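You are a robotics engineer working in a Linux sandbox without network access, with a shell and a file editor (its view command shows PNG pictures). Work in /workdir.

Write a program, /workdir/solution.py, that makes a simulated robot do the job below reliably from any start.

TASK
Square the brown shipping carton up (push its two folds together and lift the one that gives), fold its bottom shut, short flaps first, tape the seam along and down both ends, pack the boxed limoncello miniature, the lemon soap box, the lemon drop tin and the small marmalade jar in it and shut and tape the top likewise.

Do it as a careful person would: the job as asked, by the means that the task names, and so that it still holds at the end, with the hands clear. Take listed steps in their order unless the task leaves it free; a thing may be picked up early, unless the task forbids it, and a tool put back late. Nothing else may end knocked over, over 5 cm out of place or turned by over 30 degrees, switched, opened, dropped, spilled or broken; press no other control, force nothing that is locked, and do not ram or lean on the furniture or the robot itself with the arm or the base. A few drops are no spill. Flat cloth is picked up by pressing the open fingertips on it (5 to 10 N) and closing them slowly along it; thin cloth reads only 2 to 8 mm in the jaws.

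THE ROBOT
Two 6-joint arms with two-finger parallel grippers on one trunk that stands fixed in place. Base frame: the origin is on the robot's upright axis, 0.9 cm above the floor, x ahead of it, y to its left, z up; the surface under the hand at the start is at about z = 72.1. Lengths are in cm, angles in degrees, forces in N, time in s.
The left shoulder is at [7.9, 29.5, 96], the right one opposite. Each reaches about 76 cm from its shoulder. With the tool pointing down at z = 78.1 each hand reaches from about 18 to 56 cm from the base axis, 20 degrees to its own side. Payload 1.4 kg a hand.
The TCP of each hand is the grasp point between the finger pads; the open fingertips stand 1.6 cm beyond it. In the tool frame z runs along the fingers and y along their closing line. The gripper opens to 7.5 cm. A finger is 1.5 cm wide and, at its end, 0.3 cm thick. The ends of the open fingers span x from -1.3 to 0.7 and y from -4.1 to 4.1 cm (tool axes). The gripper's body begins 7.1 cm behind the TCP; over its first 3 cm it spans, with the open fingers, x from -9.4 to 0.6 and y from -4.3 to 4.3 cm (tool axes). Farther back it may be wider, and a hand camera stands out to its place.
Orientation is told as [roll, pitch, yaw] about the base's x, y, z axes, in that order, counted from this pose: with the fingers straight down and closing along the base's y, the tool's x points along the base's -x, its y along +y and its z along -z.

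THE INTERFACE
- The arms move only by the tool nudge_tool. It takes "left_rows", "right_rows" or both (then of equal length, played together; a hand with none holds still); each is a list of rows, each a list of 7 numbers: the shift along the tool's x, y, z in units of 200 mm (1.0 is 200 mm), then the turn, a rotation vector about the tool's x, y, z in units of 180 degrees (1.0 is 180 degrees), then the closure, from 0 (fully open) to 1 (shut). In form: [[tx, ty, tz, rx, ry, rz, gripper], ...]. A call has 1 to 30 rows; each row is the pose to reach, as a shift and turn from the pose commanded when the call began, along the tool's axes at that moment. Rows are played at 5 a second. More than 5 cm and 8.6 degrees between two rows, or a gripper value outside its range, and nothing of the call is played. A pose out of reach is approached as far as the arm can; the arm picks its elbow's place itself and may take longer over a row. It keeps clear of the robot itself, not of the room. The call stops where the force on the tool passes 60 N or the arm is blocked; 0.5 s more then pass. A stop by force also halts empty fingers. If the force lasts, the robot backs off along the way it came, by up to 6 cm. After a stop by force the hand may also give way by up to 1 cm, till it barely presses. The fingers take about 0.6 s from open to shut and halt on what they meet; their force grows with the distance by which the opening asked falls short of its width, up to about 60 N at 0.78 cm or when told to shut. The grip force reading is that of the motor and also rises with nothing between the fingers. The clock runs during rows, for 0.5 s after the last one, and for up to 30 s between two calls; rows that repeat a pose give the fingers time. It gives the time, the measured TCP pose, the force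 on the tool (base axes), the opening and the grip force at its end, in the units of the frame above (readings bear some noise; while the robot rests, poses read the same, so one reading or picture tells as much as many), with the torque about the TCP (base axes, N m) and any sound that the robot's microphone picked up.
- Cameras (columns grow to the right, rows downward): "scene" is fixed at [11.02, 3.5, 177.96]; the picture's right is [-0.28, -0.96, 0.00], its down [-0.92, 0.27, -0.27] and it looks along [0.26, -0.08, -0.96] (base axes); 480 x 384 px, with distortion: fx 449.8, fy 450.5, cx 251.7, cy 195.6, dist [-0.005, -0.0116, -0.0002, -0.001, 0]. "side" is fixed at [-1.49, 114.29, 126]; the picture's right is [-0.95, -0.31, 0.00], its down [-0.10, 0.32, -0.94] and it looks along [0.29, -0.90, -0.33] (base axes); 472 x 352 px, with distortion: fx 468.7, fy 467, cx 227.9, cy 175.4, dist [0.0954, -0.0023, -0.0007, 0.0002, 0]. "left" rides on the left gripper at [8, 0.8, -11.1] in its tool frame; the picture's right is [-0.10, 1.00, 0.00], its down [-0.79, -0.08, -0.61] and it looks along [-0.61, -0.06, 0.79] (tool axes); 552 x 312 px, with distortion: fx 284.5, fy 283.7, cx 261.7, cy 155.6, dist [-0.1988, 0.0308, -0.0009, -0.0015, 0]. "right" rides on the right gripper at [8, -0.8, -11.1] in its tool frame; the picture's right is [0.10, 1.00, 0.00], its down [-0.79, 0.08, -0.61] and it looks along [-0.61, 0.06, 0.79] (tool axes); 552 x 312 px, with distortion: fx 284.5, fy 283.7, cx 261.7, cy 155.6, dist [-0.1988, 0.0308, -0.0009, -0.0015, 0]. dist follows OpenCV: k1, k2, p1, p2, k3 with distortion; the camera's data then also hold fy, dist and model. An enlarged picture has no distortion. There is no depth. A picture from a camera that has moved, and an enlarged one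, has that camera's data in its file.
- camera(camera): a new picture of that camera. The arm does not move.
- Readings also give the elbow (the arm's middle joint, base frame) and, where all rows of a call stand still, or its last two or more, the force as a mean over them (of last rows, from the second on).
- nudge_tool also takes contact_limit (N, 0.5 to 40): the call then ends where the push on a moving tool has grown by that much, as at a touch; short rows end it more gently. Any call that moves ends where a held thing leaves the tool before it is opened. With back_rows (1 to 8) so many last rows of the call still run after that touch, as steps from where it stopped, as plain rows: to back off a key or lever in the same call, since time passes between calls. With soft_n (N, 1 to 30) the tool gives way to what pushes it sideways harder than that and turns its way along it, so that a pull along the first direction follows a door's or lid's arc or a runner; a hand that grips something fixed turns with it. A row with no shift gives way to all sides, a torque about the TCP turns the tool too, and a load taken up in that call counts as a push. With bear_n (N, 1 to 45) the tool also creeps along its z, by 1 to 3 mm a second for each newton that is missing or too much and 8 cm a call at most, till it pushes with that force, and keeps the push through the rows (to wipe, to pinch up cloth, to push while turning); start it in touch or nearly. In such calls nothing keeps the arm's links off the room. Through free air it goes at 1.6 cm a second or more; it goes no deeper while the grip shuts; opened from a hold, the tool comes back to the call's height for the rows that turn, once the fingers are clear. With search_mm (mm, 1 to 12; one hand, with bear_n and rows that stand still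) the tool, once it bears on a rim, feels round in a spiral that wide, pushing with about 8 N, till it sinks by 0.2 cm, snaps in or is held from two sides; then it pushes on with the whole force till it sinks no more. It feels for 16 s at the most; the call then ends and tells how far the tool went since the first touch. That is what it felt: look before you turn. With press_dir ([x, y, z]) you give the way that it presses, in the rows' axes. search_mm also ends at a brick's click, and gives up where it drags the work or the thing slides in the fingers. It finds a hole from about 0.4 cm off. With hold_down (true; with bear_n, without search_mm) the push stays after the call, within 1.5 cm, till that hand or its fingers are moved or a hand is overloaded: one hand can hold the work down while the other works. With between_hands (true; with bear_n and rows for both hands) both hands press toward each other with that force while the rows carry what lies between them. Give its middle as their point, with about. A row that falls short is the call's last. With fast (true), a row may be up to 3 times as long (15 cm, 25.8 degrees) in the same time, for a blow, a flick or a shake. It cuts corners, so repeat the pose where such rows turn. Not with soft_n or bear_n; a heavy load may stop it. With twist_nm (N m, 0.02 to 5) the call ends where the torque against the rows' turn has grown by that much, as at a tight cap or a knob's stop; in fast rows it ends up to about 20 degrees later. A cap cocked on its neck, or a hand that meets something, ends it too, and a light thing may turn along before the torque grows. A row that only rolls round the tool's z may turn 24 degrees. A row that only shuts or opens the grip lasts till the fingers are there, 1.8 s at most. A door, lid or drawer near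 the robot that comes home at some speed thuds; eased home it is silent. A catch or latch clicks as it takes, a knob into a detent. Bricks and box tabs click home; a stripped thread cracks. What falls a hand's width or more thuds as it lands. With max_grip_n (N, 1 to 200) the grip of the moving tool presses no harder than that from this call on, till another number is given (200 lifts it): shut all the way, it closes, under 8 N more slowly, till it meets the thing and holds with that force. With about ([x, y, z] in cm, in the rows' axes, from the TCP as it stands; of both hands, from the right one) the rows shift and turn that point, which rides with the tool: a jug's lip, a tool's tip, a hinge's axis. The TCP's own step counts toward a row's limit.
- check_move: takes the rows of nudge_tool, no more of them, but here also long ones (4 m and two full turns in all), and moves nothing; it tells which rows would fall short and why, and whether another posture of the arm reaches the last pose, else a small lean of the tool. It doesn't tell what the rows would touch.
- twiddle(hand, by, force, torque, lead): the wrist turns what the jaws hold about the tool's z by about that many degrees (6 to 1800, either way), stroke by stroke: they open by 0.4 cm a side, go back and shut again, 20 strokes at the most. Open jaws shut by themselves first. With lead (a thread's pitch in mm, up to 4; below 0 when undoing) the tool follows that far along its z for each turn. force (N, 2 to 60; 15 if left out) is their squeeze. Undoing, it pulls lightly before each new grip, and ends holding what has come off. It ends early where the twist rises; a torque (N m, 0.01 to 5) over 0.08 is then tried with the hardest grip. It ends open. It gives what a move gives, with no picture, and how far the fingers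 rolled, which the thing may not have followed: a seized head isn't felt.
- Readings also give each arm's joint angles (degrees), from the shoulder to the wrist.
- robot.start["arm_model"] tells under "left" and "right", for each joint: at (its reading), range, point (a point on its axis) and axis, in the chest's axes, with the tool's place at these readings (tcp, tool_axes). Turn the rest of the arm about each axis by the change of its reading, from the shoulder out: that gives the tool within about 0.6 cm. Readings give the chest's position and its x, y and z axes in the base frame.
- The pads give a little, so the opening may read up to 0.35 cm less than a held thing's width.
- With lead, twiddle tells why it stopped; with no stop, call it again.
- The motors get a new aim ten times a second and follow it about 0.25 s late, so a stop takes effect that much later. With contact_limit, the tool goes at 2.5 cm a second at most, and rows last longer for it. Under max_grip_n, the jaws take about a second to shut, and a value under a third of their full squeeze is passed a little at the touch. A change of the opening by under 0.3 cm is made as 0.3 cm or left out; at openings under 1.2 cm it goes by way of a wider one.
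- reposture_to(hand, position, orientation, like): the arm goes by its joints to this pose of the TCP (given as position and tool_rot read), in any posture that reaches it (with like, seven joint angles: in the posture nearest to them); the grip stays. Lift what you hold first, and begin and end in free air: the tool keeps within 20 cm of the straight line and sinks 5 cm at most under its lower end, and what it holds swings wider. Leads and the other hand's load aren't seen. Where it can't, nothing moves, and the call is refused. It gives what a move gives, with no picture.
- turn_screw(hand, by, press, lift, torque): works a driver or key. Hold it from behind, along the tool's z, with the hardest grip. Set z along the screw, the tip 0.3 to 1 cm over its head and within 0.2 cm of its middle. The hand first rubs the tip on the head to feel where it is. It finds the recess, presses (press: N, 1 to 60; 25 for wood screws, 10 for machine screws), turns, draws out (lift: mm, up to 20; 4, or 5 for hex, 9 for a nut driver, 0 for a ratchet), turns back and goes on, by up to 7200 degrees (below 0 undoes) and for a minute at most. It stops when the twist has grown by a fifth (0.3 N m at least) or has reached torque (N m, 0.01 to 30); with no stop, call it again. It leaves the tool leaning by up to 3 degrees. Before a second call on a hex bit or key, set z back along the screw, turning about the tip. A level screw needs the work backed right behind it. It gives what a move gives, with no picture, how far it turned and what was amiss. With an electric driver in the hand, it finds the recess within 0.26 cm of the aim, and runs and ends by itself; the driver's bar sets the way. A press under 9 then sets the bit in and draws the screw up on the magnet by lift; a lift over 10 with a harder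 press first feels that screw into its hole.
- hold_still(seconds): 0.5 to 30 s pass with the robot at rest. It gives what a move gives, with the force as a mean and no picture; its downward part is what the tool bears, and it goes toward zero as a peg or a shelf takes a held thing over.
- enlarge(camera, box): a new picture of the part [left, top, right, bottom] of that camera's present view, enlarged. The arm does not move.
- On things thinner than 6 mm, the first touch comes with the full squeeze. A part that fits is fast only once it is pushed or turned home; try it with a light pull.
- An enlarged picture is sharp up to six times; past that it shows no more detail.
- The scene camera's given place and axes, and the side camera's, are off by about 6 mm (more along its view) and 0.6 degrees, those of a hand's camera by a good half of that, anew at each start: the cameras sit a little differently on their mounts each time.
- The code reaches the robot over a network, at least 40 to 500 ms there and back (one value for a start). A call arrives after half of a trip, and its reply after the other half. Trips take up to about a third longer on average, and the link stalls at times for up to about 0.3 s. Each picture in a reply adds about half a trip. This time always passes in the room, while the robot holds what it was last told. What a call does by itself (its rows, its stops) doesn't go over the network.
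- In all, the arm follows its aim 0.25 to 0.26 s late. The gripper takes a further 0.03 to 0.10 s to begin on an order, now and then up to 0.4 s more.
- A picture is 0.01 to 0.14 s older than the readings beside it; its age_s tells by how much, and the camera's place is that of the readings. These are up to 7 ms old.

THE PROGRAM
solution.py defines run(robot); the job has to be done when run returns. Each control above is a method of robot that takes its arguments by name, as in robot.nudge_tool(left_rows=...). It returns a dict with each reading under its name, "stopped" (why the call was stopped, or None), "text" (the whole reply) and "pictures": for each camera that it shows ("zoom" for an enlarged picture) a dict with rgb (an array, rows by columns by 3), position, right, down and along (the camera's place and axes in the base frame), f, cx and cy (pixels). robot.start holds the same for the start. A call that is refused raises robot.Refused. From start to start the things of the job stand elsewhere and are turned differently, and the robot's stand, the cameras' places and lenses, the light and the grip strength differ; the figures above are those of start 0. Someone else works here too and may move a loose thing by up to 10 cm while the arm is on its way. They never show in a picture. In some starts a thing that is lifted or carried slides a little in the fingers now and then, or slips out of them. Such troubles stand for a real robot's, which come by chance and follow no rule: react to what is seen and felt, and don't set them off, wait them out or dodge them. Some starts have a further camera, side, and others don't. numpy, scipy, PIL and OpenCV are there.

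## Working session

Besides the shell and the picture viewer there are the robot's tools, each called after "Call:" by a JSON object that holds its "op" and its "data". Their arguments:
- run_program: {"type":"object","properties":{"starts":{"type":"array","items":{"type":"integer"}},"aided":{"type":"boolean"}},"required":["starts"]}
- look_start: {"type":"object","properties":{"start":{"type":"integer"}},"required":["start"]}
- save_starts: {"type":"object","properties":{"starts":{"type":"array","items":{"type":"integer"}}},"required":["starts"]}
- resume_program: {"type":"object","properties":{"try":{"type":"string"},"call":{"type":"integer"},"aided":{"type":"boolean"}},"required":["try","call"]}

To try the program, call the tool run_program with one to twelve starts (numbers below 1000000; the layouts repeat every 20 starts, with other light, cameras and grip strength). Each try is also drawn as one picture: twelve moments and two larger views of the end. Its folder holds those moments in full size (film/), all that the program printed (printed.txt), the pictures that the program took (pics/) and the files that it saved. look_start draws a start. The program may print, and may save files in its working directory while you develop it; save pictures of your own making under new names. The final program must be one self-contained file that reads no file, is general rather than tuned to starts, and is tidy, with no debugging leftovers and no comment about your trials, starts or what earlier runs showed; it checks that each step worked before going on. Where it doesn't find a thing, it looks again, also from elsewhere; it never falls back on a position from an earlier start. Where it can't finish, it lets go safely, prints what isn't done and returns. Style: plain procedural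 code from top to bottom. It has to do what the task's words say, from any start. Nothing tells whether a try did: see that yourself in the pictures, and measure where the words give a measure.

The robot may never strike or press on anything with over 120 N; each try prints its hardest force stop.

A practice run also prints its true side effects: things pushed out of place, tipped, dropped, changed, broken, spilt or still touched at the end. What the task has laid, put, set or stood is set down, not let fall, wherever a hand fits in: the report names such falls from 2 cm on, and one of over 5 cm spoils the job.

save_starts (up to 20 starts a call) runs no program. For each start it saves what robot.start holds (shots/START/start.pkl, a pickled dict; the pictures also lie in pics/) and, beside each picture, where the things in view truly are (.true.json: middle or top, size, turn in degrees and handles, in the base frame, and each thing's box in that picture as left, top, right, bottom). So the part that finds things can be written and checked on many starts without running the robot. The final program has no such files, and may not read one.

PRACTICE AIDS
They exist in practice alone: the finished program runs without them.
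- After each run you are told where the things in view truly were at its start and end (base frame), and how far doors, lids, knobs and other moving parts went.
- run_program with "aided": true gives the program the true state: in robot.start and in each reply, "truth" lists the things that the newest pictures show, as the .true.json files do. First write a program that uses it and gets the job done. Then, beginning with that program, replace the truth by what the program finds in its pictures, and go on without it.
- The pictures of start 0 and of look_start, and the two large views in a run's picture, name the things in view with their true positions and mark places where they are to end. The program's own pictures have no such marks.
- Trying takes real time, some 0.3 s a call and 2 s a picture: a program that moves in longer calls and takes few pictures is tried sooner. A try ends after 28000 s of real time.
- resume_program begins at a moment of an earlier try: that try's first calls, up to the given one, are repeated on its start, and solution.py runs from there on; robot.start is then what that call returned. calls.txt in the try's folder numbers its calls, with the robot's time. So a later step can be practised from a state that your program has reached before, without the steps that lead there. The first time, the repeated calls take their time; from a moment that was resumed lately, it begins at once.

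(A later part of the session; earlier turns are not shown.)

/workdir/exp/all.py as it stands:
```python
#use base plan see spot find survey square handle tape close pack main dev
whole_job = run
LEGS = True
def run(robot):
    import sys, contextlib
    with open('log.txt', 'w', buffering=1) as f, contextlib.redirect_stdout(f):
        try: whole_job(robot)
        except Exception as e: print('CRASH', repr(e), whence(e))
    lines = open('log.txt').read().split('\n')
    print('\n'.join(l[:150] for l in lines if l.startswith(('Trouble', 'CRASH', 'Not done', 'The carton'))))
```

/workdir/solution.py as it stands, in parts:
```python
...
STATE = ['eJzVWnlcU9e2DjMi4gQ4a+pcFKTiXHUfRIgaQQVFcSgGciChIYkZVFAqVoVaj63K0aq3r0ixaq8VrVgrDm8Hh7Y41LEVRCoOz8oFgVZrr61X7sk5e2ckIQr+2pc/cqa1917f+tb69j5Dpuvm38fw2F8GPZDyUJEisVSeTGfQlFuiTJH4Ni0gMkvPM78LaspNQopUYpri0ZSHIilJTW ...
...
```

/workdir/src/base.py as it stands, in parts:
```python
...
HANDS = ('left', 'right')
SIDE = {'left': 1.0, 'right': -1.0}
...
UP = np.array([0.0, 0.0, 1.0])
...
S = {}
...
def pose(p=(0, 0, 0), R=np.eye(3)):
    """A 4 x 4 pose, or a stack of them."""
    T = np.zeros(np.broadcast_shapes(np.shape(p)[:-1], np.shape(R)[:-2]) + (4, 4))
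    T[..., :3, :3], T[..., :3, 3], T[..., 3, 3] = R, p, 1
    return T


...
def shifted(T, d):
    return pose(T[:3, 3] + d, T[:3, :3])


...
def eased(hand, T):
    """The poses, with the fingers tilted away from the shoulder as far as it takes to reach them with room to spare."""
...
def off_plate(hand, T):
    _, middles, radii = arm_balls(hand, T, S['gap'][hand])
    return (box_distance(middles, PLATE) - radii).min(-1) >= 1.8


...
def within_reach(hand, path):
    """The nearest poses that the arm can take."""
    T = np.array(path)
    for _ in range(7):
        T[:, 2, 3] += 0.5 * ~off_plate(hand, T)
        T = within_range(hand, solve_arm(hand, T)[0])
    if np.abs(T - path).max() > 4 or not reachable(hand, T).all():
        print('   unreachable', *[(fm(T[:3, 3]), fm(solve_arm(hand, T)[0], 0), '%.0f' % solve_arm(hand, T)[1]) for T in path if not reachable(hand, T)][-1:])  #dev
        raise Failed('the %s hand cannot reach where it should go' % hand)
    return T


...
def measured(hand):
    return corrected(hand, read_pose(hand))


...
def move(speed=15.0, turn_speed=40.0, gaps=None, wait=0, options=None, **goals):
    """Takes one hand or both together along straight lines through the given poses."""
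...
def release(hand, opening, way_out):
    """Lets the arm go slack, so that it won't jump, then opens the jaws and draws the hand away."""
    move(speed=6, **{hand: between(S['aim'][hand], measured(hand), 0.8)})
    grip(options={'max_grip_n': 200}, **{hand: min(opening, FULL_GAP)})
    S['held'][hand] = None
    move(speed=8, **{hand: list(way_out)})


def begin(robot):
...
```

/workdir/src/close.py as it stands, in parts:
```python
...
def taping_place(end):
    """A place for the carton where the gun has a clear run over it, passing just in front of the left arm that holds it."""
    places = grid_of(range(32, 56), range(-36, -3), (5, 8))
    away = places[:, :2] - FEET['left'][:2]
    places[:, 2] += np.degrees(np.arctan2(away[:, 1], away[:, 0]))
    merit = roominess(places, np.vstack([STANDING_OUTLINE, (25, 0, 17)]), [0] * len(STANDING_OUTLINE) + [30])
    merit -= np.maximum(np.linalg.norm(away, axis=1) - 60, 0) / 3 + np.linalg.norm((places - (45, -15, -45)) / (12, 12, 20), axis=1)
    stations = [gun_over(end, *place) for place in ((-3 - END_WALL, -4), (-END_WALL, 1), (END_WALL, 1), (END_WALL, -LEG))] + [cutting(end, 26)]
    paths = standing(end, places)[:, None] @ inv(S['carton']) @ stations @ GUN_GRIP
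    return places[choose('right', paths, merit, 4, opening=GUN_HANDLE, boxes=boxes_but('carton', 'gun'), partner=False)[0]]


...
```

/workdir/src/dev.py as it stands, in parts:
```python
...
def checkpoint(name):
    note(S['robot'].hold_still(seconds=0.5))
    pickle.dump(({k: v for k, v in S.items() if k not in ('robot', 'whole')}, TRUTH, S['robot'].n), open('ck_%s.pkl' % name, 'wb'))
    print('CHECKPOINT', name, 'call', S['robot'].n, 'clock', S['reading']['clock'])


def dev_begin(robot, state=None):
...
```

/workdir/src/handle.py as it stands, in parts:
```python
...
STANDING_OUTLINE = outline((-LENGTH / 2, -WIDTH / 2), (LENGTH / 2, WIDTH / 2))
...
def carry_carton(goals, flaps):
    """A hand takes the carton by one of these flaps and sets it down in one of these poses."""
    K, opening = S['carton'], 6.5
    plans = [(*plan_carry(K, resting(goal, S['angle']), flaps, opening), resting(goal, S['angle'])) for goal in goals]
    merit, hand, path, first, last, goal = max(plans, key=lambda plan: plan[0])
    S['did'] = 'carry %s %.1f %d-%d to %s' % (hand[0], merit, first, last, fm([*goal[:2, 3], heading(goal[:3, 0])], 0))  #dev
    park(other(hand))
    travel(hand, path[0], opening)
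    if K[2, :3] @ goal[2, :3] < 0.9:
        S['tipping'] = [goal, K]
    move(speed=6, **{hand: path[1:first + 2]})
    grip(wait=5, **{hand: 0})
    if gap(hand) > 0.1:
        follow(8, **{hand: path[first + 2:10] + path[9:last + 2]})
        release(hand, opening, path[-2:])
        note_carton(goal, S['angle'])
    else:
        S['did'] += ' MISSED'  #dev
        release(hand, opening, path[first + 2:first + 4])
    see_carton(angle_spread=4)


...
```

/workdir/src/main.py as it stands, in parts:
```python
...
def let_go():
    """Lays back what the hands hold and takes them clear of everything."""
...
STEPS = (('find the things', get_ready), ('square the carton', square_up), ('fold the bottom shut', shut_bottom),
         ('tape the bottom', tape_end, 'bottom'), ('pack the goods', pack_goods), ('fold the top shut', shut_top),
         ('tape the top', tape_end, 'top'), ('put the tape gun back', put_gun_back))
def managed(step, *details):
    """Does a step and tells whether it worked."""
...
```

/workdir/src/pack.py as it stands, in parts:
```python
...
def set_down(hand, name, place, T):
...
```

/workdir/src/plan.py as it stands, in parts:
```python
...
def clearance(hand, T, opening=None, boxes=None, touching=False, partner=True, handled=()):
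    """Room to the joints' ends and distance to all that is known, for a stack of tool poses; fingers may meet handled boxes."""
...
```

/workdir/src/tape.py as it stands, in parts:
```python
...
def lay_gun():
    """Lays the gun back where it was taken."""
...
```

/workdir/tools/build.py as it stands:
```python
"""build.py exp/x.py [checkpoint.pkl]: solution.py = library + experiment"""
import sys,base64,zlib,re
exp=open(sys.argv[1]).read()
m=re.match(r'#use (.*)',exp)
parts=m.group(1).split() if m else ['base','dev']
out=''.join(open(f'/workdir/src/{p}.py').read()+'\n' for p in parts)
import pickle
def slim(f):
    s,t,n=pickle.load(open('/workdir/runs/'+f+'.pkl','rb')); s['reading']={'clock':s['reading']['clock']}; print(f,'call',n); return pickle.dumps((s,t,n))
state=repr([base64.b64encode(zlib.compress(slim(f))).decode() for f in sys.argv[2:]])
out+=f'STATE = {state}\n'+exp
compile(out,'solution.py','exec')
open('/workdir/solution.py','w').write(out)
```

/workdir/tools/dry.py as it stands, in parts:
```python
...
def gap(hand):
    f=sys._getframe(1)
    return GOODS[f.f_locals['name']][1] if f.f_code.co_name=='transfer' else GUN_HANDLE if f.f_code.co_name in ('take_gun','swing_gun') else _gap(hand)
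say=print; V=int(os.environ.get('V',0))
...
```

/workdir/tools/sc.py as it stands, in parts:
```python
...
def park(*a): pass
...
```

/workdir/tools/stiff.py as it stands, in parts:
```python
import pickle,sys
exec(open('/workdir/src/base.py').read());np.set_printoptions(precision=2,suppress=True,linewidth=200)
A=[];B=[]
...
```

```bash
cd /workdir; cat src/pack.py; sed -n '/^def seek/,$p' src/survey.py
```

```text
# ---------------------------------------------------------------- packing

BERTHS = {'limoncello': (-2.6, -4.0, 0), 'soap box': (-5.5, 1.3, 0), 'jar': (1.9, 1.3, 0), 'tin': (-5.0, 1.0, 3.0)}
PITCHES, TILTS = np.arange(-54, 37, 6), np.arange(-20, 21, 5)
GRIPS = {'limoncello': 7.5, 'soap box': 7.5, 'jar': 12, 'tin': 12}


def berth(name):
    """Where in the carton a thing is to lie; the end under the right flap stays free, so that this flap can be creased."""
    along, across, level = BERTHS[name]
    K = S['carton']
    return pose(at(K, (along, BOARD + level - HEIGHT / 2, across)), rot(UP, heading(K[:3, 0])))


def over_carton(point, margin):
    return (np.abs(at(inv(S['carton']), point)[::2]) < vec(LENGTH, WIDTH) / 2 + margin).all()


def raised(hand, T, rises):
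    """Tool poses so far straight above each of these."""
    above = pose(T[..., None, :3, 3] + np.outer(rises, UP), T[..., None, :3, :3])
    return np.where((np.array(rises) > 1)[:, None, None], eased(hand, above), above)


def holds(hand, name, places, pitches, tilts, rises, opening):
    """For each of these poses of a thing and each pitch of the fingers: the merit of the best hold on it, and its tool pose."""
    length, width, height = S['sizes'][name]
    grid = np.stack(np.meshgrid(pitches, tilts, range(0, 360, 15 if length == width else 180), indexing='ij'), -1).reshape(-1, 3)
    R = FINGERS_DOWN @ Rotation.from_euler('yxz', grid, degrees=True).as_matrix()
    tip = np.maximum(min(height - 2.8, 1.3), 0.6 + np.abs(R[:, 2, 1]) * opening / 2)
    overlap = height - tip - np.abs(R[:, 2, 1]) * width / 2
    liking = 3 * np.minimum(overlap - 1.8, 0) - np.abs(grid[:, 1]) / 20 - np.abs(grid[:, 0] - 15) / 200 + np.minimum(grid[:, 0] + 20, 0) / 12
    T = np.array(places)[:, None] @ pose(np.outer(tip, UP) - R @ TIP + (R @ vec(0.5, 0, 1.1)) * vec(1, 1, 0), R)
    merit = merits(hand, raised(hand, T.reshape(-1, 4, 4), rises), enough=1.5, opening=opening, boxes=boxes_but(name), touching=True, partner=False)
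    merit = (merit.reshape(T.shape[:2]) + liking).reshape(len(places), len(pitches), -1)
    return merit.max(2), np.take_along_axis(T.reshape(*merit.shape, 4, 4), merit.argmax(2)[..., None, None, None], 2)[:, :, 0]


def best_transfer(hand, name, places, bonus=0.0):
    """The best way for a hand to take a thing to one of these places: merit, the place, and the tool poses at both ends."""
    takes, starts = holds(hand, name, [S['poses'][name]], PITCHES, TILTS, (0, 3, 7), FULL_GAP)
    many = len(places) > 1
    able = np.argsort(-takes[0])[:4 if many else None]
    puts, ends = holds(hand, name, places, PITCHES[able], (-10, 0, 10) if many else TILTS, (0, 5, 10), S['sizes'][name][1] + 1)
    merit = np.minimum(takes[:, able], puts) + 0.2 * (takes[:, able] + puts) + np.reshape(bonus, (-1, 1))
    i, k = np.unravel_index(merit.argmax(), merit.shape)
    if S.get('verbose'): print('  ', name, hand, 'take %.1f put %.1f pitch %d' % (takes[0, able[k]], puts[i, k], PITCHES[able[k]]))  #dev
    return merit[i, k], places[i], starts[0, able[k]], ends[i, k]


def staging_places(name):
    """Free places for a thing, and how well the right hand could pack it from each."""
    length, width, _ = S['sizes'][name]
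    spots = grid_of(range(24, 60, 3), range(-24, 12, 3), range(0, 1 if length == width else 180, 20))
    spots = spots[(np.linalg.norm(spots[:, :2] - FEET['right'][:2], axis=1) < 53) & (np.linalg.norm(spots[:, :2] - FEET['left'][:2], axis=1) < 64)]
    places, rim = bench_pose(spots), outline(-S['sizes'][name] / 2, S['sizes'][name] / 2)
    room = room_for(places, rim, -1, name, 'board')
    heights = np.array([[underlay(p)[2] for p in at(G, CUBE[::2] * (S['sizes'][name] / 2 + 1))] for G in places])
    places[:, 2, 3] = heights[:, 0]
    free = (room > 1.5) & (np.ptp(heights, axis=1) < 0.1)
    pitches = PITCHES[np.argsort(-holds('right', name, [berth(name)], PITCHES, TILTS, (0, 5, 10), width + 1)[0][0])[:3]]
    ease = holds('right', name, places[free], pitches, [0], (0, 7), FULL_GAP)[0].max(1) + 0.1 * np.minimum(room[free], 4)
    best = np.argsort(-ease)[:150]
    return places[free][best], 2 * np.minimum(ease[best] - 1.6, 0)


def set_down(hand, name, place, T):
    way = raised(hand, T, (19, 14, 10, 7, 4.5, 2, 0.6, -0.1) if over_carton(place[:3, 3], 0) else (6, 2, 0.6, -0.1))
    if name == 'jar' and over_carton(place[:3, 3], 0):
        way[:-2, :3, 3] += S['carton'][:3, 0]
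    travel(hand, way[0])
    follow(**{hand: way})
    print('gap %.2f' % gap(hand), end=' '); dbg('at', hand, TIP, place)  #dev
    note_thing(name, place)
    release(hand, gap(hand) + 1.2, way[-3::-1])


def transfer(hand, name, place, start, end, wary):
    """Takes a thing up and sets it down elsewhere; tells whether it did."""
    (length, width, height), G = S['sizes'][name], S['poses'][name]
    travel(hand, eased(hand, shifted(start, 4 * UP) @ pose((0, 0, -4))), FULL_GAP)
    if not see_close(hand, name) and wary:
        return False
    start, G = S['poses'][name] @ inv(G) @ start, S['poses'][name]
    follow(**{hand: raised(hand, start, (6, 3.5, 0, 0))})
    grip(wait=7, options={'max_grip_n': GRIPS[name]}, **{hand: 0})
    print('   grip %.2f' % gap(hand), end=' '); dbg('at', hand, TIP, S['poses'][name], ' ')  #dev
    if not 0.8 < gap(hand) / width < 1.2:
        release(hand, FULL_GAP, raised(hand, start, (3, 7)))
        return False
    del S['things'][name]
    S['taken'] = hand, name, G, start
    S['held'][hand] = np.array([(*at(inv(start) @ G, (x * (length - width) / 2, 0, height / 2)), 0.6 * width) for x in (-1, 0, 1)])
    move(speed=8, **{hand: list(raised(hand, start, (3, 7)))})
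    set_down(hand, name, place, end)
    return True


def draw_near(name):
    """A fingertip presses on a thing that lies too far off to be taken, and draws it nearer."""
    G, size = S['poses'][name], S['sizes'][name]
    shifts = grid_of(range(-14, -1), range(-8, 9, 2), 0)
    ways = pose(G[:3, 3] + shifts[:, None] * np.linspace(0.3, 1, 4)[:, None], G[:3, :3])
    room = room_for(ways, outline(-size / 2, size / 2), -1, name, 'board').min(1)
    ease = np.max([holds(hand, name, ways[:, -1], PITCHES[::2], TILTS, (0, 7), FULL_GAP)[0].max(1) for hand in HANDS], 0)
    goal = ways[np.argmax(ease + 5 * np.minimum(room - 0.5, 0) - np.linalg.norm(shifts, axis=1) / 20), -1]
    paths = placed([at(T, size * UP) for T in (G, goal)], gripping(slanted(range(0, 360, 15), range(10, 66, 5), range(0, 360, 15)), -UP))
    hand, k = best_hand(paths, -paths[:, 0, 2, 2], opening=0.1, touching=True, boxes=boxes_but(name))
    (start, end), pull = paths[k], 2 * unit(goal[:3, 3] - G[:3, 3])
    print('   draw', name, hand, fm(goal[:2, 3] - G[:2, 3]))  #dev
    travel(hand, eased(hand, shifted(start, 3 * UP)), 0.1)
    move(speed=3, wait=2, **{hand: [start, pressing(hand, start, (-5 * UP, TIP)), pressing(hand, end, (pull - 5 * UP, TIP))]})
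    move(speed=6, **{hand: [end, eased(hand, shifted(end, 4 * UP))]})
    note_thing(name, goal)


def find_fallen(name):
    """Finds a thing that has slipped out of a hand; tells whether it lies in the carton."""
    hand = next(h for h in HANDS if S['held'][h] is not None)
    below, S['held'][hand] = at(measured(hand), TIP), None
    grip(options={'max_grip_n': 200}, **{hand: 4})
    move(speed=8, **{hand: list(raised(hand, S['aim'][hand], (3, 6)))})
    if over_carton(below, -2):
        return True
    note_thing(name, pose(underlay(below)))
    try:
        see_thing(name, 28)
    except Failed:
        if not over_carton(below, 5):
            raise
        return True
    return False


def pack_thing(name):
    """The right hand packs a thing; if it can't take it well where it lies, the thing is first laid elsewhere."""
    for attempt in range(8):
        see_carton()
        see_thing(name)
        hand, (merit, *plan) = 'right', best_transfer('right', name, [berth(name)])
        direct = merit > 0.2 - 0.3 * attempt
        if not direct:
            places, ease = staging_places(name)
            hand, (merit, *plan) = max(((h, best_transfer(h, name, places, ease)) for h in HANDS), key=lambda way: way[1][0])
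        try:
            if merit < -0.8 - 0.3 * attempt:
                draw_near(name)
            elif transfer(hand, name, *plan, attempt < 3) and direct:
                look('right'); true_good(name, True)  #dev
                return
        except Slipped:
            if find_fallen(name):
                return
    raise Failed('the %s cannot be packed' % name)


def pack_goods():
    stand_carton('top')
    flaps = [(wall, 'top') for wall in SHORT]
    for _ in range(2):
        if max(S['folds'].get(flap, 0) for flap in flaps) > -12:
            push_flaps(SHORT, 'top', -55)
            see_carton(flaps=flaps)
    shift_carton('top', free_place(vec(43, -28, -80), (4, 4, 8)))
    for name in BERTHS:
        if name in S['poses']:
            pack_thing(name)
            S['poses'].pop(name)
            S['things'].pop(name, None)
def seek(name, middle, reach, views=()):
    """The pose of a thing that is within reach of a point; where these views don't show enough of it, new ones are taken."""
    middle = np.array(middle)
    for view in itertools.chain(views, views_on(middle, reach + 8)):
        score, G, parts = spot(apart_from(view, name), name, [middle], reach)
        hidden = sample(view['hidden'], project(view, at(G, [points.mean(0) for _, points in parts]))[0], 1)
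        if S.get('verbose', 0) > (score > ALIKE[name] and parts is LOOKS[name][1] and view['owner'] == 'scene'): print('   seek', name, view['owner'], '%.2f' % score, fm(G[:3, 3]), '%.0f' % heading(G[:3, 0]), hidden.sum(), len(parts))  #dev
        if score > ALIKE[name]:
            S['sizes'][name] = np.ptp(parts[0][1], axis=0).round(2)
            expected = name != 'gun' or (name in S['poses'] and apart(G, S['poses'][name])[1] < 20)
            if not hidden[0] or (expected and not hidden[-1]):
                park(*HANDS)
                return G
            middle[:] = G[:3, 3]
    raise Failed('the %s is not to be seen' % name)


def see_thing(name, reach=15):
    """Finds a thing again, on the board or on the bench."""
    G = seek(name, underlay(S['poses'][name][:3, 3]), reach)
    under = underlay(G[:3, 3])
    note_thing(name, G if abs(G[2, 3] - under[2]) < 0.3 else seek(name, under, 3))


def see_close(hand, name):
    """The hand's camera looks at the thing that it is about to take; tells whether this lies about where it was."""
    before, view = S['poses'][name], look(hand)
    score, G, _ = spot(apart_from(view, name), name, [before[:3, 3]], 11)
    keep_close(view, name, before, score, G)  #dev
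    distance, angle = apart(G, before)
    there = distance < 1.8 and (score > 0.48 if name in GOODS else score > 0.3 and (angle < 25 or score < 0.5))
    if there and name in GOODS:
        note_thing(name, pose(G[:3, 3], before[:3, :3]))
    return there


def see_flat_carton(middle, reach, height_spread=0.01):
    """Finds the flat carton; its size in the picture tells the bench's height."""
    G = seek('flat carton', middle, reach)
    view = look('scene', G[:3, 3])
    found = fit_edges(lambda v: (list(panels(lying(*v[:3], FLAT_ANGLE, v[3]), FLAT_ANGLE).values()), [view['pose']]),
                      (*G[:2, 3], heading(G[:3, 0]), S['table']), (1, 1, 3, height_spread), [view], (20, 8, 3, 2))[0]
    S['table'] = found[3]
    note_carton(lying(*found[:3], FLAT_ANGLE, found[3]), FLAT_ANGLE)
    return view


def see_bench_edge(view):
    """The line that best parts the grey bench top from what is in front of it: its normal and distance."""
    seen = from_above(view, view['hidden'], S['table'], 1) == 0
    tint = from_above(view, tints(view['rgb']), S['table'])
    tint -= np.median(tint[seen & (np.abs(MAP[..., :2] - (52, -30)) < (18, 35)).all(-1)], 0)
    grey = (np.abs(tint[..., 1:].sum(-1)) < 0.15) & (np.abs(tint[..., 1]) < 0.08) & (tint[..., 0] > -0.25)
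    near = (np.abs(MAP[..., :2] - (25, -22)) < (25, 42)).all(-1)
    votes, lines = np.where(seen, 2.0 * grey - 1, -0.02)[near], []
    for yaw in range(-40, 41):
        counts, steps = np.histogram(MAP[near] @ -toward(yaw), 160, (-80, 0), weights=votes)
        lines.append((counts.cumsum().max(), yaw, -steps[1 + counts.cumsum().argmax()]))
    return toward(max(lines)[1]), max(lines)[2]


def survey():
    """Finds all that lies round the flat carton."""
    park(*HANDS)
    view, middle = look(), on_bench(S['carton'][:3, 3])
    for box in S['things']['carton']:
        paint(view['hidden'], view, at(box[0], CUBE * box[1]))
    score, G, _ = spot(view, 'leaflet', [on_bench((x, y)) for x in (58, 74, 90) for y in range(-52, 30, 16)], 12, range(-140, -39, 8))
    if S.get('verbose', 0) > (score > 0.35): print('   leaflet %.2f' % score, fm(G[:3, 3]), '%.0f' % heading(G[:3, 0]))  #dev
    if score > 0.3:
        note_thing('leaflet', G)
    note_thing('gun', seek('gun', middle - (0, 35, 0), 42, [view]))
    beside = seek('soap box', middle + (0, 35, 0.85), 38, [view])[:3, 3]
    views = [look('scene', beside, 30)]
    for name in GOODS:
        note_thing(name, seek(name, beside, 27, views))
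        paint(view['hidden'], view, at(S['poses'][name], 1.2 * LOOKS[name][1][0][1]))
    note_thing('board', spot(view, 'board', [on_bench(np.mean([S['poses'][name][:3, 3] for name in GOODS], 0))], 9)[1])
    paint(view['hidden'], view, at(S['poses']['board'], LOOKS['board'][1][0][1]))
    S['edge'] = see_bench_edge(view)


def outline(low, high, z=0.5):
    """Points along the sides of a rectangle."""
    return np.array([(x, y, z) for i, x in enumerate(np.linspace(low[0], high[0], 11)) for k, y in enumerate(np.linspace(low[1], high[1], 9))
                     if i in (0, 10) or k in (0, 8)])


def room_for(places, points, overhang, *ignored):
    """How far these points of a thing keep from the other things, and from hanging so far over the bench's edge, at each place."""
    points = places[..., None, :3, 3] + points @ np.swapaxes(places[..., :3, :3], -1, -2)
    free = points @ S['edge'][0] - S['edge'][1] + overhang
    for box in boxes_but(*ignored) + [PLATE]:
        free = np.minimum(free, box_distance(points, box))
    return free.min(-1)


def grid_of(*values):
    return np.stack(np.meshgrid(*values, indexing='ij'), -1).reshape(-1, len(values)).astype(float)


def bench_pose(place):
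    """The pose for a place (x, y, yaw) on the bench, or a stack of them."""
    place = np.asarray(place, float)
    R = Rotation.from_euler('z', place[..., 2:].reshape(-1, 1), degrees=True).as_matrix().reshape(place.shape + (3,))
    return pose(place * (1, 1, 0) + S['table'] * UP, R)
```

```bash
cd /workdir; cat > /tmp/e.py <<'EOF'
import sys; sys.path.insert(0,'tools'); from sub import *
sub('src/handle.py','release(hand, opening, path[first + 2:first + 4])','release(hand, opening, [eased(hand, shifted(path[first + 1], 5 * UP))])')
put('src/main.py','let_go','''def let_go(hands=HANDS):
    """Lays back what the hands hold and takes them clear of everything."""
    for hand in hands:
        T = measured(hand)
        away = eased(hand, shifted(T, (0, SIDE[hand], 3)) @ pose((0, 0, -4))) if clearance(hand, T)[1] < 4 else T
        if S['held'][hand] is None:
            release(hand, gap(hand) + 2, [away])
        else:
            move(speed=6, **{hand: [T, away]})
    park(*(hand for hand in HANDS if S['held'][hand] is None))
    try:
        if S['held']['right'] is not None and 'gun' not in S['things']:
            lay_gun()
        elif any(load is not None for load in S['held'].values()):
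            set_down(*S['taken'])
    except Slipped:
        S['held'] = dict.fromkeys(HANDS)
    park(*HANDS)
''')
put('src/main.py','run','''def accomplished(step, *details):
    """Tries a step up to three times, letting go and looking at the carton after each failure."""
    for _ in range(3):
        if managed(step, *details):
            return True
        if not any(managed(let_go, hands) for hands in (HANDS, HANDS[::-1], HANDS)):
            break
        if step is not get_ready:
            managed(take_stock)
    return False


def run(robot):
    begin(robot)
    dev_begin(robot, STATE)  #dev
    for k, (_, *step) in enumerate(STEPS):
        if k < S.get('step', 0): continue  #dev
        if not accomplished(*step):
            print('Not done:', ', '.join(name for name, *_ in STEPS[k:]))
            return
        S['step'] = k + 1; checkpoint(str(k + 1))  #dev
    managed(let_go)
    print('The carton is packed, and taped at both ends.')
''')
EOF
python3 /tmp/e.py; (V=1 python3 tools/dry.py 0 1 2 3 4 5 6 7 8 9 > /tmp/d1.txt 2>&1 & V=1 python3 tools/dry.py 10 11 12 13 14 15 16 17 18 19 > /tmp/d2.txt 2>&1; wait); cat /tmp/d1.txt /tmp/d2.txt | grep -E 'hold|^[0-9]+ [0-9]+s' | awk '/hold/{for(i=1;i<=NF;i++) if($i=="hold") printf "%s/%s/%s ", $(i+1),$(i+3),$(i+5); next}{print}' | cut -c1-220
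```

```text
0 11s 44  FAILED Failed('the carton does not stand with its bottom up')stand_carton:222 < shut_bottom:53
1 9s 44  FAILED Failed('the carton does not stand with its bottom up')stand_carton:222 < shut_bottom:53
2 8s 44  FAILED Failed('the carton does not stand with its bottom up')stand_carton:222 < shut_bottom:53
3 10s 44  FAILED Failed('the carton does not stand with its bottom up')stand_carton:222 < shut_bottom:53
4 10s 44  FAILED Failed('the carton does not stand with its bottom up')stand_carton:222 < shut_bottom:53
5 11s 44  FAILED Failed('the carton does not stand with its bottom up')stand_carton:222 < shut_bottom:53
6 10s 44  FAILED Failed('the carton does not stand with its bottom up')stand_carton:222 < shut_bottom:53
7 11s 44  FAILED Failed('the carton does not stand with its bottom up')stand_carton:222 < shut_bottom:53
8 12s 44  FAILED Failed('the carton does not stand with its bottom up')stand_carton:222 < shut_bottom:53
9 11s 44  FAILED Failed('the carton does not stand with its bottom up')stand_carton:222 < shut_bottom:53
10 11s 44  FAILED Failed('the carton does not stand with its bottom up')stand_carton:222 < shut_bottom:53
11 10s 44  FAILED Failed('the carton does not stand with its bottom up')stand_carton:222 < shut_bottom:53
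12 8s 44  FAILED Failed('the carton does not stand with its bottom up')stand_carton:222 < shut_bottom:53
13 9s 44  FAILED Failed('the carton does not stand with its bottom up')stand_carton:222 < shut_bottom:53
14 10s 44  FAILED Failed('the carton does not stand with its bottom up')stand_carton:222 < shut_bottom:53
15 10s 44  FAILED Failed('the carton does not stand with its bottom up')stand_carton:222 < shut_bottom:53
16 10s 44  FAILED Failed('the carton does not stand with its bottom up')stand_carton:222 < shut_bottom:53
17 11s 44  FAILED Failed('the carton does not stand with its bottom up')stand_carton:222 < shut_bottom:53
18 10s 44  FAILED Failed('the carton does not stand with its bottom up')stand_carton:222 < shut_bottom:53
19 11s 44  FAILED Failed('the carton does not stand with its bottom up')stand_carton:222 < shut_bottom:53
```

```bash
cd /workdir; sed -i "s/else _gap(hand)/else 0.25 if f.f_code.co_name=='carry_carton' else _gap(hand)/" tools/dry.py; cat > tools/dryall.sh <<'EOF'
cd /workdir; (V=1 python3 tools/dry.py 0 1 2 3 4 5 6 7 8 9 > /tmp/d1.txt 2>&1 & V=1 python3 tools/dry.py 10 11 12 13 14 15 16 17 18 19 > /tmp/d2.txt 2>&1; wait); cat /tmp/d1.txt /tmp/d2.txt | grep -E 'hold|^[0-9]+ [0-9]+s' | awk '/hold /{for(i=1;i<=NF;i++) if($i=="hold") printf "%s/%s/%s ", $(i+1),$(i+3),$(i+5); next}{print}' | cut -c1-220
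EOF
bash tools/dryall.sh
```

```text
2.9/0.83/11.9 2.8/1.00/8.3 2.9/0.85/12.6 2.9/1.00/8.3 0 29s 627 lay_carton.r(-0.2,12) 
2.9/0.82/11.9 2.7/0.95/8.7 2.9/0.83/12.9 2.7/1.00/8.1 1 23s 613 lay_carton.r(0.0,5) bend_over.r(0.8,4) 
3.0/0.70/13.4 2.7/0.97/9.8 3.0/0.68/15.0 2.2/0.86/9.5 2 28s 629 lay_carton.r(-0.3,4) 
2.9/0.83/11.8 2.7/1.00/8.3 2.9/0.82/13.0 2.5/0.96/8.6 3 26s 650 bend.r(0.7,4) lay_carton.r(-0.2,11) bend_over.r(1.7,7) 
2.9/0.83/11.8 2.7/1.00/8.3 2.9/0.84/12.8 2.8/1.00/8.2 4 30s 650 bend.r(0.7,7) lay_carton.r(-0.2,10) 
2.9/0.83/11.9 2.8/1.00/8.3 2.9/0.85/12.5 2.9/1.00/8.2 5 27s 620 bend.r(0.7,6) lay_carton.r(-0.4,5) 
3.0/0.71/13.2 2.8/1.00/9.8 3.0/0.69/14.6 2.6/0.92/8.9 6 22s 654 lay_carton.r(-0.3,5) 
2.9/0.83/11.7 2.5/1.00/8.4 2.9/0.84/12.7 2.8/1.00/8.5 7 25s 654 bend.r(0.7,5) lay_carton.r(-0.2,9) 
2.9/0.83/11.8 2.7/1.00/8.3 2.9/0.84/12.8 2.8/1.00/8.2 8 25s 651 bend.r(0.7,5) lay_carton.r(-0.2,11) 
2.9/0.83/11.9 2.8/1.00/8.3 2.9/0.84/12.8 2.9/1.00/8.7 9 24s 621 lay_carton.r(-0.2,12) 
2.9/0.83/11.8 2.6/0.99/8.0 2.9/0.84/12.8 2.9/1.00/8.6 10 27s 654 bend.r(0.7,5) lay_carton.r(-0.4,14) bend_over.r(1.7,6) 
2.9/0.83/11.8 2.7/1.00/8.3 2.9/0.84/12.8 2.8/1.00/8.2 11 29s 671 bend.r(0.7,5) lay_carton.r(-0.2,11) 
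3.0/0.77/12.5 2.9/0.99/9.6 12 15s 229 plan_carry.r(2.1,4) swing_gun.r(7.1,3) lay_carton.l(-1.9,8) FAILED Failed('the left hand cannot reach where it should go')within_reach:254 < play:318 < travel:106 < travel:16 < lay_c
2.9/0.83/11.9 2.7/1.00/8.2 13 11s 214 lay_carton.l(-0.3,23) FAILED Failed('the left hand cannot reach where it should go')within_reach:254 < play:318 < travel:106 < travel:16 < lay_carton:192 < stand_carton:214 < pack_go
2.9/0.84/11.7 2.7/1.00/8.2 3.0/0.70/14.4 2.5/0.96/8.6 14 24s 637 lay_carton.r(-0.2,11) 
2.9/0.83/11.9 2.6/0.99/8.0 2.9/0.84/12.9 2.9/1.00/8.7 15 29s 671 bend.r(0.7,6) lay_carton.r(0.0,4) 
3.0/0.71/13.2 2.9/1.00/9.7 3.0/0.69/14.7 2.6/0.89/9.1 16 27s 648 lay_carton.r(-0.2,6) bend_over.r(1.7,7) 
2.9/0.83/11.9 2.8/1.00/8.3 2.9/0.84/12.9 2.9/1.00/8.6 17 26s 650 lay_carton.r(-0.2,12) 
3.0/0.71/13.3 2.9/1.00/9.8 2.9/0.83/12.9 2.9/1.00/8.6 18 22s 589 lay_carton.r(-0.1,3) 
2.9/0.83/11.8 2.8/1.00/8.3 2.9/0.84/12.8 2.9/1.00/8.6 19 24s 633 bend.r(0.7,6) lay_carton.r(-0.2,11) 
```

```bash
cd /workdir; V=2 python3 tools/dry.py 12 13 2>&1 | grep -B7 -A0 FAILED | cut -c1-200; grep -o '^(.. -*[0-9]* -[0-9]*)' /tmp/d1.txt /tmp/d2.txt | cut -d: -f2 | tr '\n' ' '
```

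```text
   gun move [ 0.  0. 30.] room 15.9
   gun grip 2.2
   hold 3.0 share 0.77 aim 12.5 real 6.0 (66 31 87 17 97 7)
   hold 2.9 share 0.99 aim 9.6 real 5.4 (44 46 68 35 46 11)
   tape 9 9 9 True 26
   apart 18.9
   unreachable ('(19.5 -12.8 87.1)', '(77 24 146 -67 97 -22)', '21')
12 14s 229 plan_carry.r(2.1,4) swing_gun.r(7.1,3) lay_carton.l(-1.9,8) FAILED Failed('the left hand cannot reach where it should go')within_reach:254 < play:318 < travel:106 < travel:16 < lay_carton:1
--
   apart 5.1
   gun grip 2.2
   hold 2.9 share 0.83 aim 11.9 real 5.5 (61 37 76 27 85 -6)
   hold 2.7 share 1.00 aim 8.2 real 5.3 (42 51 60 40 45 9)
   tape 9 9 9 True 26
   apart 18.9
   unreachable ('(21.8 -12.6 86.8)', '(71 20 141 -50 91 -12)', '34')
13 11s 214 lay_carton.l(-0.3,23) FAILED Failed('the left hand cannot reach where it should go')within_reach:254 < play:318 < travel:106 < travel:16 < lay_carton:192 < stand_carton:214 < pack_goods:158
(45 -15 -44) (45 -15 -44) (47 -11 -40) (39 -22 -53) (39 -22 -53) (39 -22 -53) (39 -21 -49) (39 -21 -49) (45 -25 -50) (45 -15 -44) (45 -15 -44) (47 -17 -44) (45 -15 -44) (45 -15 -44) (48 -13 -41) (45 -15 -44) (45 -15 -44) (47 -10 -39) (43 -17 -44) (43 -17 -44) (47 -20 -46) (45 -15 -44) (45 -15 -44) (48 -13 -41) (45 -15 -44) (45 -15 -44) (47 -14 -42) (45 -15 -44) (45 -15 -44) (45 -15 -44) (46 -14 -43) (46 -14 -43) (49 -12 -39) (45 -15 -44) (45 -15 -44) (48 -13 -41) (32 -23 -56) (32 -23 -56) (34 -23 -57) (34 -23 -57) (44 -15 -45) (44 -15 -45) (48 -17 -43) (46 -14 -43) (46 -14 -43) (49 -12 -39) (42 -17 -45) (42 -17 -45) (53 -16 -39) (45 -15 -44) (45 -15 -44) (49 -12 -39) (42 -18 -45) (42 -18 -45) (43 -18 -47) (45 -15 -44) (45 -15 -44) (49 -12 -39) 
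```

```bash
cd /workdir; cat > /tmp/e.py <<'EOF'
import sys; sys.path.insert(0,'tools'); from sub import *
sub('src/close.py','range(-36, -3), (5, 8))','range(-36, -3), (2, 6))', '(45, -15, -45)', '(45, -15, -46)',
"""np.vstack([STANDING_OUTLINE, (25, 0, 17)]), [0] * len(STANDING_OUTLINE) + [30])""",
"""np.vstack([STANDING_OUTLINE, (25, 0, 17), (-34 * (end == 'bottom'), 0, 12)]), [0] * len(STANDING_OUTLINE) + [50, 50])""")
sub('src/base.py','''    for _ in range(7):
        T[:, 2, 3] += 0.5 * ~off_plate(hand, T)''','''    for k in range(7):
        T[:, :3, 3] += np.outer(~off_plate(hand, T), (0.5 * (k > 2), 0, 0.5))''')
EOF
python3 /tmp/e.py; bash tools/dryall.sh;  grep -o '^(.. -*[0-9]* -[0-9]*)' /tmp/d1.txt /tmp/d2.txt | cut -d: -f2 | uniq | tr '\n' ' '
```

```text
2.9/0.84/12.0 2.3/0.98/6.5 2.9/0.85/12.8 2.5/1.00/7.1 0 29s 635 lay_carton.r(0.1,12) 
3.0/0.70/13.3 2.5/0.95/9.1 3.0/0.70/14.3 2.6/1.00/8.8 1 23s 609 lay_carton.r(-0.1,5) bend_over.r(0.8,4) 
2.9/0.83/12.2 2.1/0.95/6.9 2.9/0.68/15.0 2.2/0.80/8.4 2 28s 638 lay_carton.r(-0.1,10) 
2.9/0.84/11.8 2.4/0.91/6.6 2.9/0.82/13.2 2.6/0.94/7.1 3 25s 660 lay_carton.r(0.2,11) bend_over.r(1.7,7) 
2.9/0.84/11.9 2.4/0.91/6.6 2.9/0.84/12.8 2.6/1.00/6.9 4 27s 646 bend.r(0.7,6) lay_carton.r(0.1,10) 
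2.9/0.84/11.9 2.2/0.98/6.5 2.9/0.84/12.9 2.7/1.00/7.2 5 28s 627 lay_carton.r(-0.1,4) 
3.0/0.71/13.2 2.8/1.00/8.8 2.9/0.81/13.4 2.3/0.87/7.6 6 23s 657 lay_carton.r(-0.1,5) 
2.9/0.84/11.8 2.4/0.91/6.6 2.9/0.84/12.7 2.6/1.00/6.9 7 26s 654 bend.r(0.7,4) lay_carton.r(0.1,9) 
2.9/0.84/11.9 2.4/0.92/6.7 2.9/0.84/12.8 2.7/1.00/7.1 8 26s 645 lay_carton.r(0.1,11) 
2.9/0.84/12.0 2.3/0.98/6.5 2.9/0.85/12.8 2.8/1.00/7.0 9 25s 634 lay_carton.r(0.1,12) 
2.9/0.84/11.9 2.0/1.00/7.7 2.9/0.84/12.9 2.6/1.00/7.0 10 27s 654 lay_carton.r(-0.1,14) bend_over.r(1.7,6) 
2.9/0.84/11.9 2.4/0.92/6.6 2.9/0.84/12.8 2.6/1.00/7.0 11 30s 664 lay_carton.r(0.1,11) 
3.0/0.68/15.0 1.9/0.78/8.3 2.9/0.67/15.0 2.2/0.80/8.5 12 20s 580 swing_gun.r(7.1,3) lay_carton.r(-0.8,3) bend_over.r(0.3,6) swing_gun.r(7.1,3) 
3.0/0.68/13.8 2.3/0.85/7.8 2.9/0.67/15.2 2.0/0.77/8.4 13 24s 623 lay_carton.r(-0.1,5) 
3.0/0.71/13.1 2.8/1.00/8.6 2.9/0.83/13.1 2.7/0.96/7.0 14 24s 640 bend.r(0.7,7) lay_carton.r(-0.3,11) 
2.9/0.84/12.0 2.4/0.93/6.7 2.9/0.84/12.9 2.6/1.00/7.0 15 28s 670 bend.r(0.7,5) lay_carton.r(-0.1,15) 
3.0/0.70/13.2 2.8/1.00/8.9 2.9/0.81/13.4 2.3/0.86/7.7 16 26s 655 lay_carton.r(-0.1,4) bend_over.r(1.7,7) 
2.9/0.84/12.0 2.3/0.98/6.5 2.9/0.84/12.9 2.6/1.00/7.0 17 28s 663 lay_carton.r(0.1,12) 
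2.9/0.84/11.8 2.4/0.95/6.6 2.9/0.83/13.0 2.5/1.00/6.9 18 21s 596 lay_carton.r(0.3,7) 
2.9/0.84/11.9 2.4/0.92/6.7 2.9/0.84/12.9 2.6/1.00/7.0 19 25s 632 lay_carton.r(0.1,11) 
(45 -15 -47) (47 -13 -44) (39 -22 -52) (39 -23 -52) (39 -22 -56) (45 -26 -53) (44 -15 -48) (47 -18 -47) (45 -15 -47) (48 -13 -44) (45 -15 -47) (47 -14 -45) (43 -17 -46) (49 -19 -47) (45 -15 -47) (48 -13 -44) (45 -15 -47) (47 -14 -45) (45 -15 -47) (46 -14 -46) (48 -13 -44) (45 -15 -47) (48 -13 -44) (44 -27 -54) (46 -26 -52) (39 -26 -57) (44 -28 -55) (44 -15 -44) (47 -17 -47) (46 -14 -46) (49 -12 -42) (42 -18 -47) (48 -20 -48) (45 -15 -47) (49 -12 -42) (40 -18 -53) (43 -19 -51) (45 -15 -47) (48 -13 -44) 
```

```bash
cd /workdir; sed -i 's/range(-36, -3), (2, 6))/range(-36, -3), (4, 7))/' src/close.py; python3 tools/dry.py 12 13 1 | cut -c1-200; python3 tools/build.py exp/all.py
```

```text
(42 -28 -54) 4.5/20 (42 -28 -54) 4.5/20 (47 -26 -50) 3.8/13 12 20s 583 plan_carry.r(2.1,4) bend.r(-0.5,21) swing_gun.r(7.1,3) lay_carton.r(-1.0,6) bend_over.r(0.3,6) swing_gun.r(7.1,3) 
(39 -25 -55) 4.0/25 (39 -25 -55) 4.0/25 (44 -28 -53) 1.5/10 13 22s 623 lay_carton.r(-0.5,6) 
(39 -22 -54) 5.4/25 (39 -22 -54) 5.4/25 (39 -23 -51) 1.1/15 1 22s 615 lay_carton.r(0.1,5) bend_over.r(0.8,4) 
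```

Call:
{"op": "run_program", "data": {"starts": [6,8,9,10,14,15,16,17,2,7,12,13], "aided": true}}

```text
start 6: the program ran to its end; ended at 1895 s after 977 calls; force stops 0; side effects: none; picture: runs/083_start6/film.png
truly, at the start (base frame, cm): brown shipping carton middle [39.4, -16.5, 72.9], turned -81.0 degrees; boxed limoncello miniature middle [44.5, 16.3, 75.5], turned -146.0 degrees; brown shipping carton inside top [35.0, -17.1, 80.6], turned -81.0 degrees; lemon soap box middle [39.8, 23.9, 75.1], turned -146.0 degrees; lemon drop tin middle [54.1, 9.4, 74.9], turned -149.0 degrees; small marmalade jar middle [46.3, 4.6, 75.7], turned -149.0 degrees; brown shipping carton back wall middle [41.6, -31.3, 73.8], turned to 178.0 degrees (shut 90.0, open 0.0); brown shipping carton back bottom flap middle [32.9, -32.6, 73.8], turned to 0.0 degrees (shut 90.0, open 0.0); brown shipping carton back top flap middle [50.4, -29.9, 73.8], turned to 0.0 degrees (shut 90.0, open 0.0); brown shipping carton front bottom flap middle [30.6, -17.8, 72.9], turned to 0.0 degrees (shut 90.0, open 0.0); brown shipping carton left wall middle [38.8, -13.0, 73.6], turned to 2.0 degrees (shut 90.0, open 0.0); brown shipping carton left bottom flap middle [30.4, -14.3, 73.6], turned to 0.0 degrees (shut 90.0, open 0.0); terracotta tile middle [45.5, 58.8, 73.2], turned -92.0 degrees; brown shipping carton front top flap middle [48.1, -15.1, 72.9], turned to 0.0 degrees (shut 90.0, open 0.0); brown shipping carton left top flap middle [47.2, -11.7, 73.6], turned to 0.0 degrees (shut 90.0, open 0.0); folded blue t-shirt middle [64.9, 57.3, 77.9], turned -92.0 degrees
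truly, at the end (base frame, cm): brown shipping carton middle [55.4, -14.3, 78.0], turned -48.0 degrees; boxed limoncello miniature middle [52.0, -14.4, 75.5], turned 134.0 degrees; brown shipping carton inside top [49.7, -19.5, 73.5], turned -48.0 degrees; lemon soap box middle [45.6, -16.6, 75.0], turned -48.0 degrees; lemon drop tin middle [45.9, -16.6, 78.0], turned -153.0 degrees; small marmalade jar middle [50.4, -21.6, 75.5], turned 163.0 degrees; brown shipping carton back top flap middle [47.2, -22.5, 83.0], turned to 90.2 degrees (shut 90.0, open 0.0)
truly, parts that move: brown shipping carton back wall turns from 90 (shut) to 0 (open) degrees: 178 at the start, 45 to 178 on the way, 92.5 at the end; brown shipping carton back bottom flap turns from 90 (shut) to 0 (open) degrees: 0 at the start, -4.2 to 90.3 on the way, 90 at the end; brown shipping carton back top flap turns from 90 (shut) to 0 (open) degrees: 0 at the start, -2.9 to 90.3 on the way, 90.2 at the end; brown shipping carton front bottom flap turns from 90 (shut) to 0 (open) degrees: 0 at the start, -3.3 to 90.3 on the way, 90 at the end; brown shipping carton left wall turns from 90 (shut) to 0 (open) degrees: 2 at the start, 2 to 135 on the way, 87.5 at the end; brown shipping carton left bottom flap turns from 90 (shut) to 0 (open) degrees: 0 at the start, -0.7 to 154 on the way, 89.7 at the end; brown shipping carton front top flap turns from 90 (shut) to 0 (open) degrees: 0 at the start, -1.5 to 90.3 on the way, 90.2 at the end; brown shipping carton left top flap turns from 90 (shut) to 0 (open) degrees: 0 at the start, -61 to 106.6 on the way, 89.9 at the end
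[ WARN:0@1155.518] global loadsave.cpp:1063 imwrite_ Unsupported depth image for selected encoder is fallbacked to CV_8U.
The carton is packed, and taped at both ends.

start 8: the program ran to its end; ended at 2680 s after 1631 calls; force stops 0; side effects: none; picture: runs/083_start8/film.png
truly, at the start (base frame, cm): brown shipping carton middle [30.8, -9.9, 72.7], turned -13.0 degrees; boxed limoncello miniature middle [41.7, 19.4, 75.3], turned 72.0 degrees; brown shipping carton inside top [29.7, -14.3, 80.4], turned -13.0 degrees; lemon soap box middle [49.7, 16.3, 74.9], turned 72.0 degrees; lemon drop tin middle [30.0, 19.0, 74.7], turned 69.0 degrees; small marmalade jar middle [33.4, 27.6, 75.6], turned 69.0 degrees; brown shipping carton left wall middle [27.3, -9.1, 73.4], turned to 2.0 degrees (shut 90.0, open 0.0); brown shipping carton left bottom flap middle [25.4, -17.4, 73.4], turned to 0.0 degrees (shut 90.0, open 0.0); brown shipping carton front bottom flap middle [28.7, -18.6, 72.7], turned to 0.0 degrees (shut 90.0, open 0.0); brown shipping carton left top flap middle [29.3, -0.9, 73.4], turned to 0.0 degrees (shut 90.0, open 0.0); brown shipping carton front top flap middle [32.8, -1.3, 72.7], turned to 0.0 degrees (shut 90.0, open 0.0); brown shipping carton back wall middle [45.4, -13.3, 73.7], turned to 178.0 degrees (shut 90.0, open 0.0); brown shipping carton back bottom flap middle [43.3, -22.0, 73.7], turned to 0.0 degrees (shut 90.0, open 0.0); brown shipping carton back top flap middle [47.4, -4.7, 73.7], turned to 0.0 degrees (shut 90.0, open 0.0); brown shipping carton right top flap middle [50.7, -5.9, 73.0], turned to -0.0 degrees (shut 90.0, open 0.0); terracotta tile middle [40.9, 64.7, 73.0], turned 85.0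 degrees
truly, at the end (base frame, cm): brown shipping carton middle [53.9, -6.2, 77.8], turned -42.0 degrees; boxed limoncello miniature middle [50.2, -6.6, 75.2], turned 138.0 degrees; brown shipping carton inside top [48.7, -11.8, 73.3], turned -42.0 degrees; lemon soap box middle [43.5, -8.9, 74.9], turned 137.0 degrees; lemon drop tin middle [44.1, -9.1, 77.8], turned 90.0 degrees; small marmalade jar middle [49.1, -13.1, 75.3], turned 80.0 degrees
truly, parts that move: brown shipping carton left wall turns from 90 (shut) to 0 (open) degrees: 2 at the start, 2 to 135 on the way, 89.6 at the end; brown shipping carton left bottom flap turns from 90 (shut) to 0 (open) degrees: 0 at the start, -0.3 to 154.9 on the way, 89.7 at the end; brown shipping carton front bottom flap turns from 90 (shut) to 0 (open) degrees: 0 at the start, -6.2 to 90.3 on the way, 90 at the end; brown shipping carton left top flap turns from 90 (shut) to 0 (open) degrees: 0 at the start, -53.8 to 114.4 on the way, 90 at the end; brown shipping carton front top flap turns from 90 (shut) to 0 (open) degrees: 0 at the start, -8.5 to 90.3 on the way, 90.3 at the end; brown shipping carton back wall turns from 90 (shut) to 0 (open) degrees: 178 at the start, 45 to 178 on the way, 90.4 at the end; brown shipping carton back bottom flap turns from 90 (shut) to 0 (open) degrees: 0 at the start, -5.4 to 90.3 on the way, 90 at the end; brown shipping carton back top flap turns from 90 (shut) to 0 (open) degrees: 0 at the start, -6.3 to 90.3 on the way, 90.2 at the end
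[ WARN:0@2155.020] global loadsave.cpp:1063 imwrite_ Unsupported depth image for selected encoder is fallbacked to CV_8U.
Trouble: the short bottom flaps do not stay folded
Trouble: the short bottom flaps do not stay folded
The carton is packed, and taped at both ends.

start 9: the program ran to its end; ended at 1113 s after 642 calls; force stops 2, the hardest at 77 N; side effects: none; picture: runs/083_start9/film.png
truly, at the start (base frame, cm): boxed limoncello miniature middle [40.3, 16.9, 74.7], turned -107.0 degrees; brown shipping carton inside top [27.4, -15.9, 79.9], turned -11.0 degrees; lemon soap box middle [31.9, 20.0, 74.3], turned -107.0 degrees; lemon drop tin middle [52.3, 17.7, 74.4], turned -110.0 degrees; small marmalade jar middle [48.9, 8.5, 75.0], turned -110.0 degrees; terracotta tile middle [38.5, 60.7, 72.5], turned -95.0 degrees; brown shipping carton left wall middle [24.9, -10.9, 72.9], turned to 2.0 degrees (shut 90.0, open 0.0); brown shipping carton left top flap middle [26.5, -2.6, 72.9], turned to 0.0 degrees (shut 90.0, open 0.0); brown shipping carton left bottom flap middle [23.2, -19.2, 72.9], turned to 0.0 degrees (shut 90.0, open 0.0); brown shipping carton front top flap middle [30.0, -2.9, 72.2], turned to 0.0 degrees (shut 90.0, open 0.0); brown shipping carton front bottom flap middle [26.6, -20.3, 72.2], turned to 0.0 degrees (shut 90.0, open 0.0); brown shipping carton back wall middle [43.0, -14.5, 73.1], turned to 178.0 degrees (shut 90.0, open 0.0); brown shipping carton back top flap middle [44.7, -5.8, 73.1], turned to 0.0 degrees (shut 90.0, open 0.0); folded blue t-shirt middle [57.8, 58.2, 77.2], turned -95.0 degrees; brown shipping carton back bottom flap middle [41.3, -23.2, 73.1], turned to 0.0 degrees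 (shut 90.0, open 0.0); folded blue t-shirt middle [57.9, 57.7, 75.1], turned -93.0 degrees
truly, at the end (base frame, cm): brown shipping carton middle [35.1, -24.1, 84.7], turned -38.0 degrees; boxed limoncello miniature middle [40.3, 16.9, 74.7], turned -107.0 degrees; brown shipping carton inside top [39.9, -18.0, 89.1], turned -38.0 degrees; lemon soap box middle [31.9, 20.0, 74.3], turned -107.0 degrees; lemon drop tin middle [52.3, 17.7, 74.4], turned -110.0 degrees; small marmalade jar middle [48.9, 8.5, 75.0], turned -110.0 degrees; brown shipping carton front bottom flap middle [36.8, -22.0, 92.5], turned to 44.5 degrees (shut 90.0, open 0.0); brown shipping carton right bottom flap middle [45.8, -22.6, 89.7], turned to 85.5 degrees (shut 90.0, open 0.0); brown shipping carton left bottom flap middle [34.1, -13.6, 89.5], turned to 87.3 degrees (shut 90.0, open 0.0); brown shipping carton back bottom flap middle [44.8, -12.2, 93.6], turned to 1.5 degrees (shut 90.0, open 0.0); brown shipping carton right wall middle [48.8, -25.0, 84.7], turned to 89.0 degrees (shut 90.0, open 0.0)
truly, parts that move: brown shipping carton left wall turns from 90 (shut) to 0 (open) degrees: 2 at the start, 2 to 135 on the way, 89 at the end; brown shipping carton left top flap turns from 90 (shut) to 0 (open) degrees: 0 at the start, 0 to 0.7 on the way, 0.6 at the end; brown shipping carton left bottom flap turns from 90 (shut) to 0 (open) degrees: 0 at the start, -0.5 to 156.9 on the way, 87.3 at the end; brown shipping carton front top flap turns from 90 (shut) to 0 (open) degrees: 0 at the start, -2.3 to 10.2 on the way, 1 at the end; brown shipping carton front bottom flap turns from 90 (shut) to 0 (open) degrees: 0 at the start, -5.8 to 86.1 on the way, 44.5 at the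 end; brown shipping carton back wall turns from 90 (shut) to 0 (open) degrees: 178 at the start, 45 to 178 on the way, 91 at the end; brown shipping carton back top flap turns from 90 (shut) to 0 (open) degrees: 0 at the start, -1.9 to 6.8 on the way, 0.3 at the end; brown shipping carton back bottom flap turns from 90 (shut) to 0 (open) degrees: 0 at the start, -5.9 to 13.1 on the way, 1.5 at the end
Trouble: the carton does not stand with its bottom up
Trouble: a hand met something
Trouble: a hand met something
Not done: fold the bottom shut, tape the bottom, pack the goods, fold the top shut, tape the top, put the tape gun back

start 10: the program ran to its end; ended at 2517 s after 1177 calls; force stops 0; side effects: none; picture: runs/083_start10/film.png
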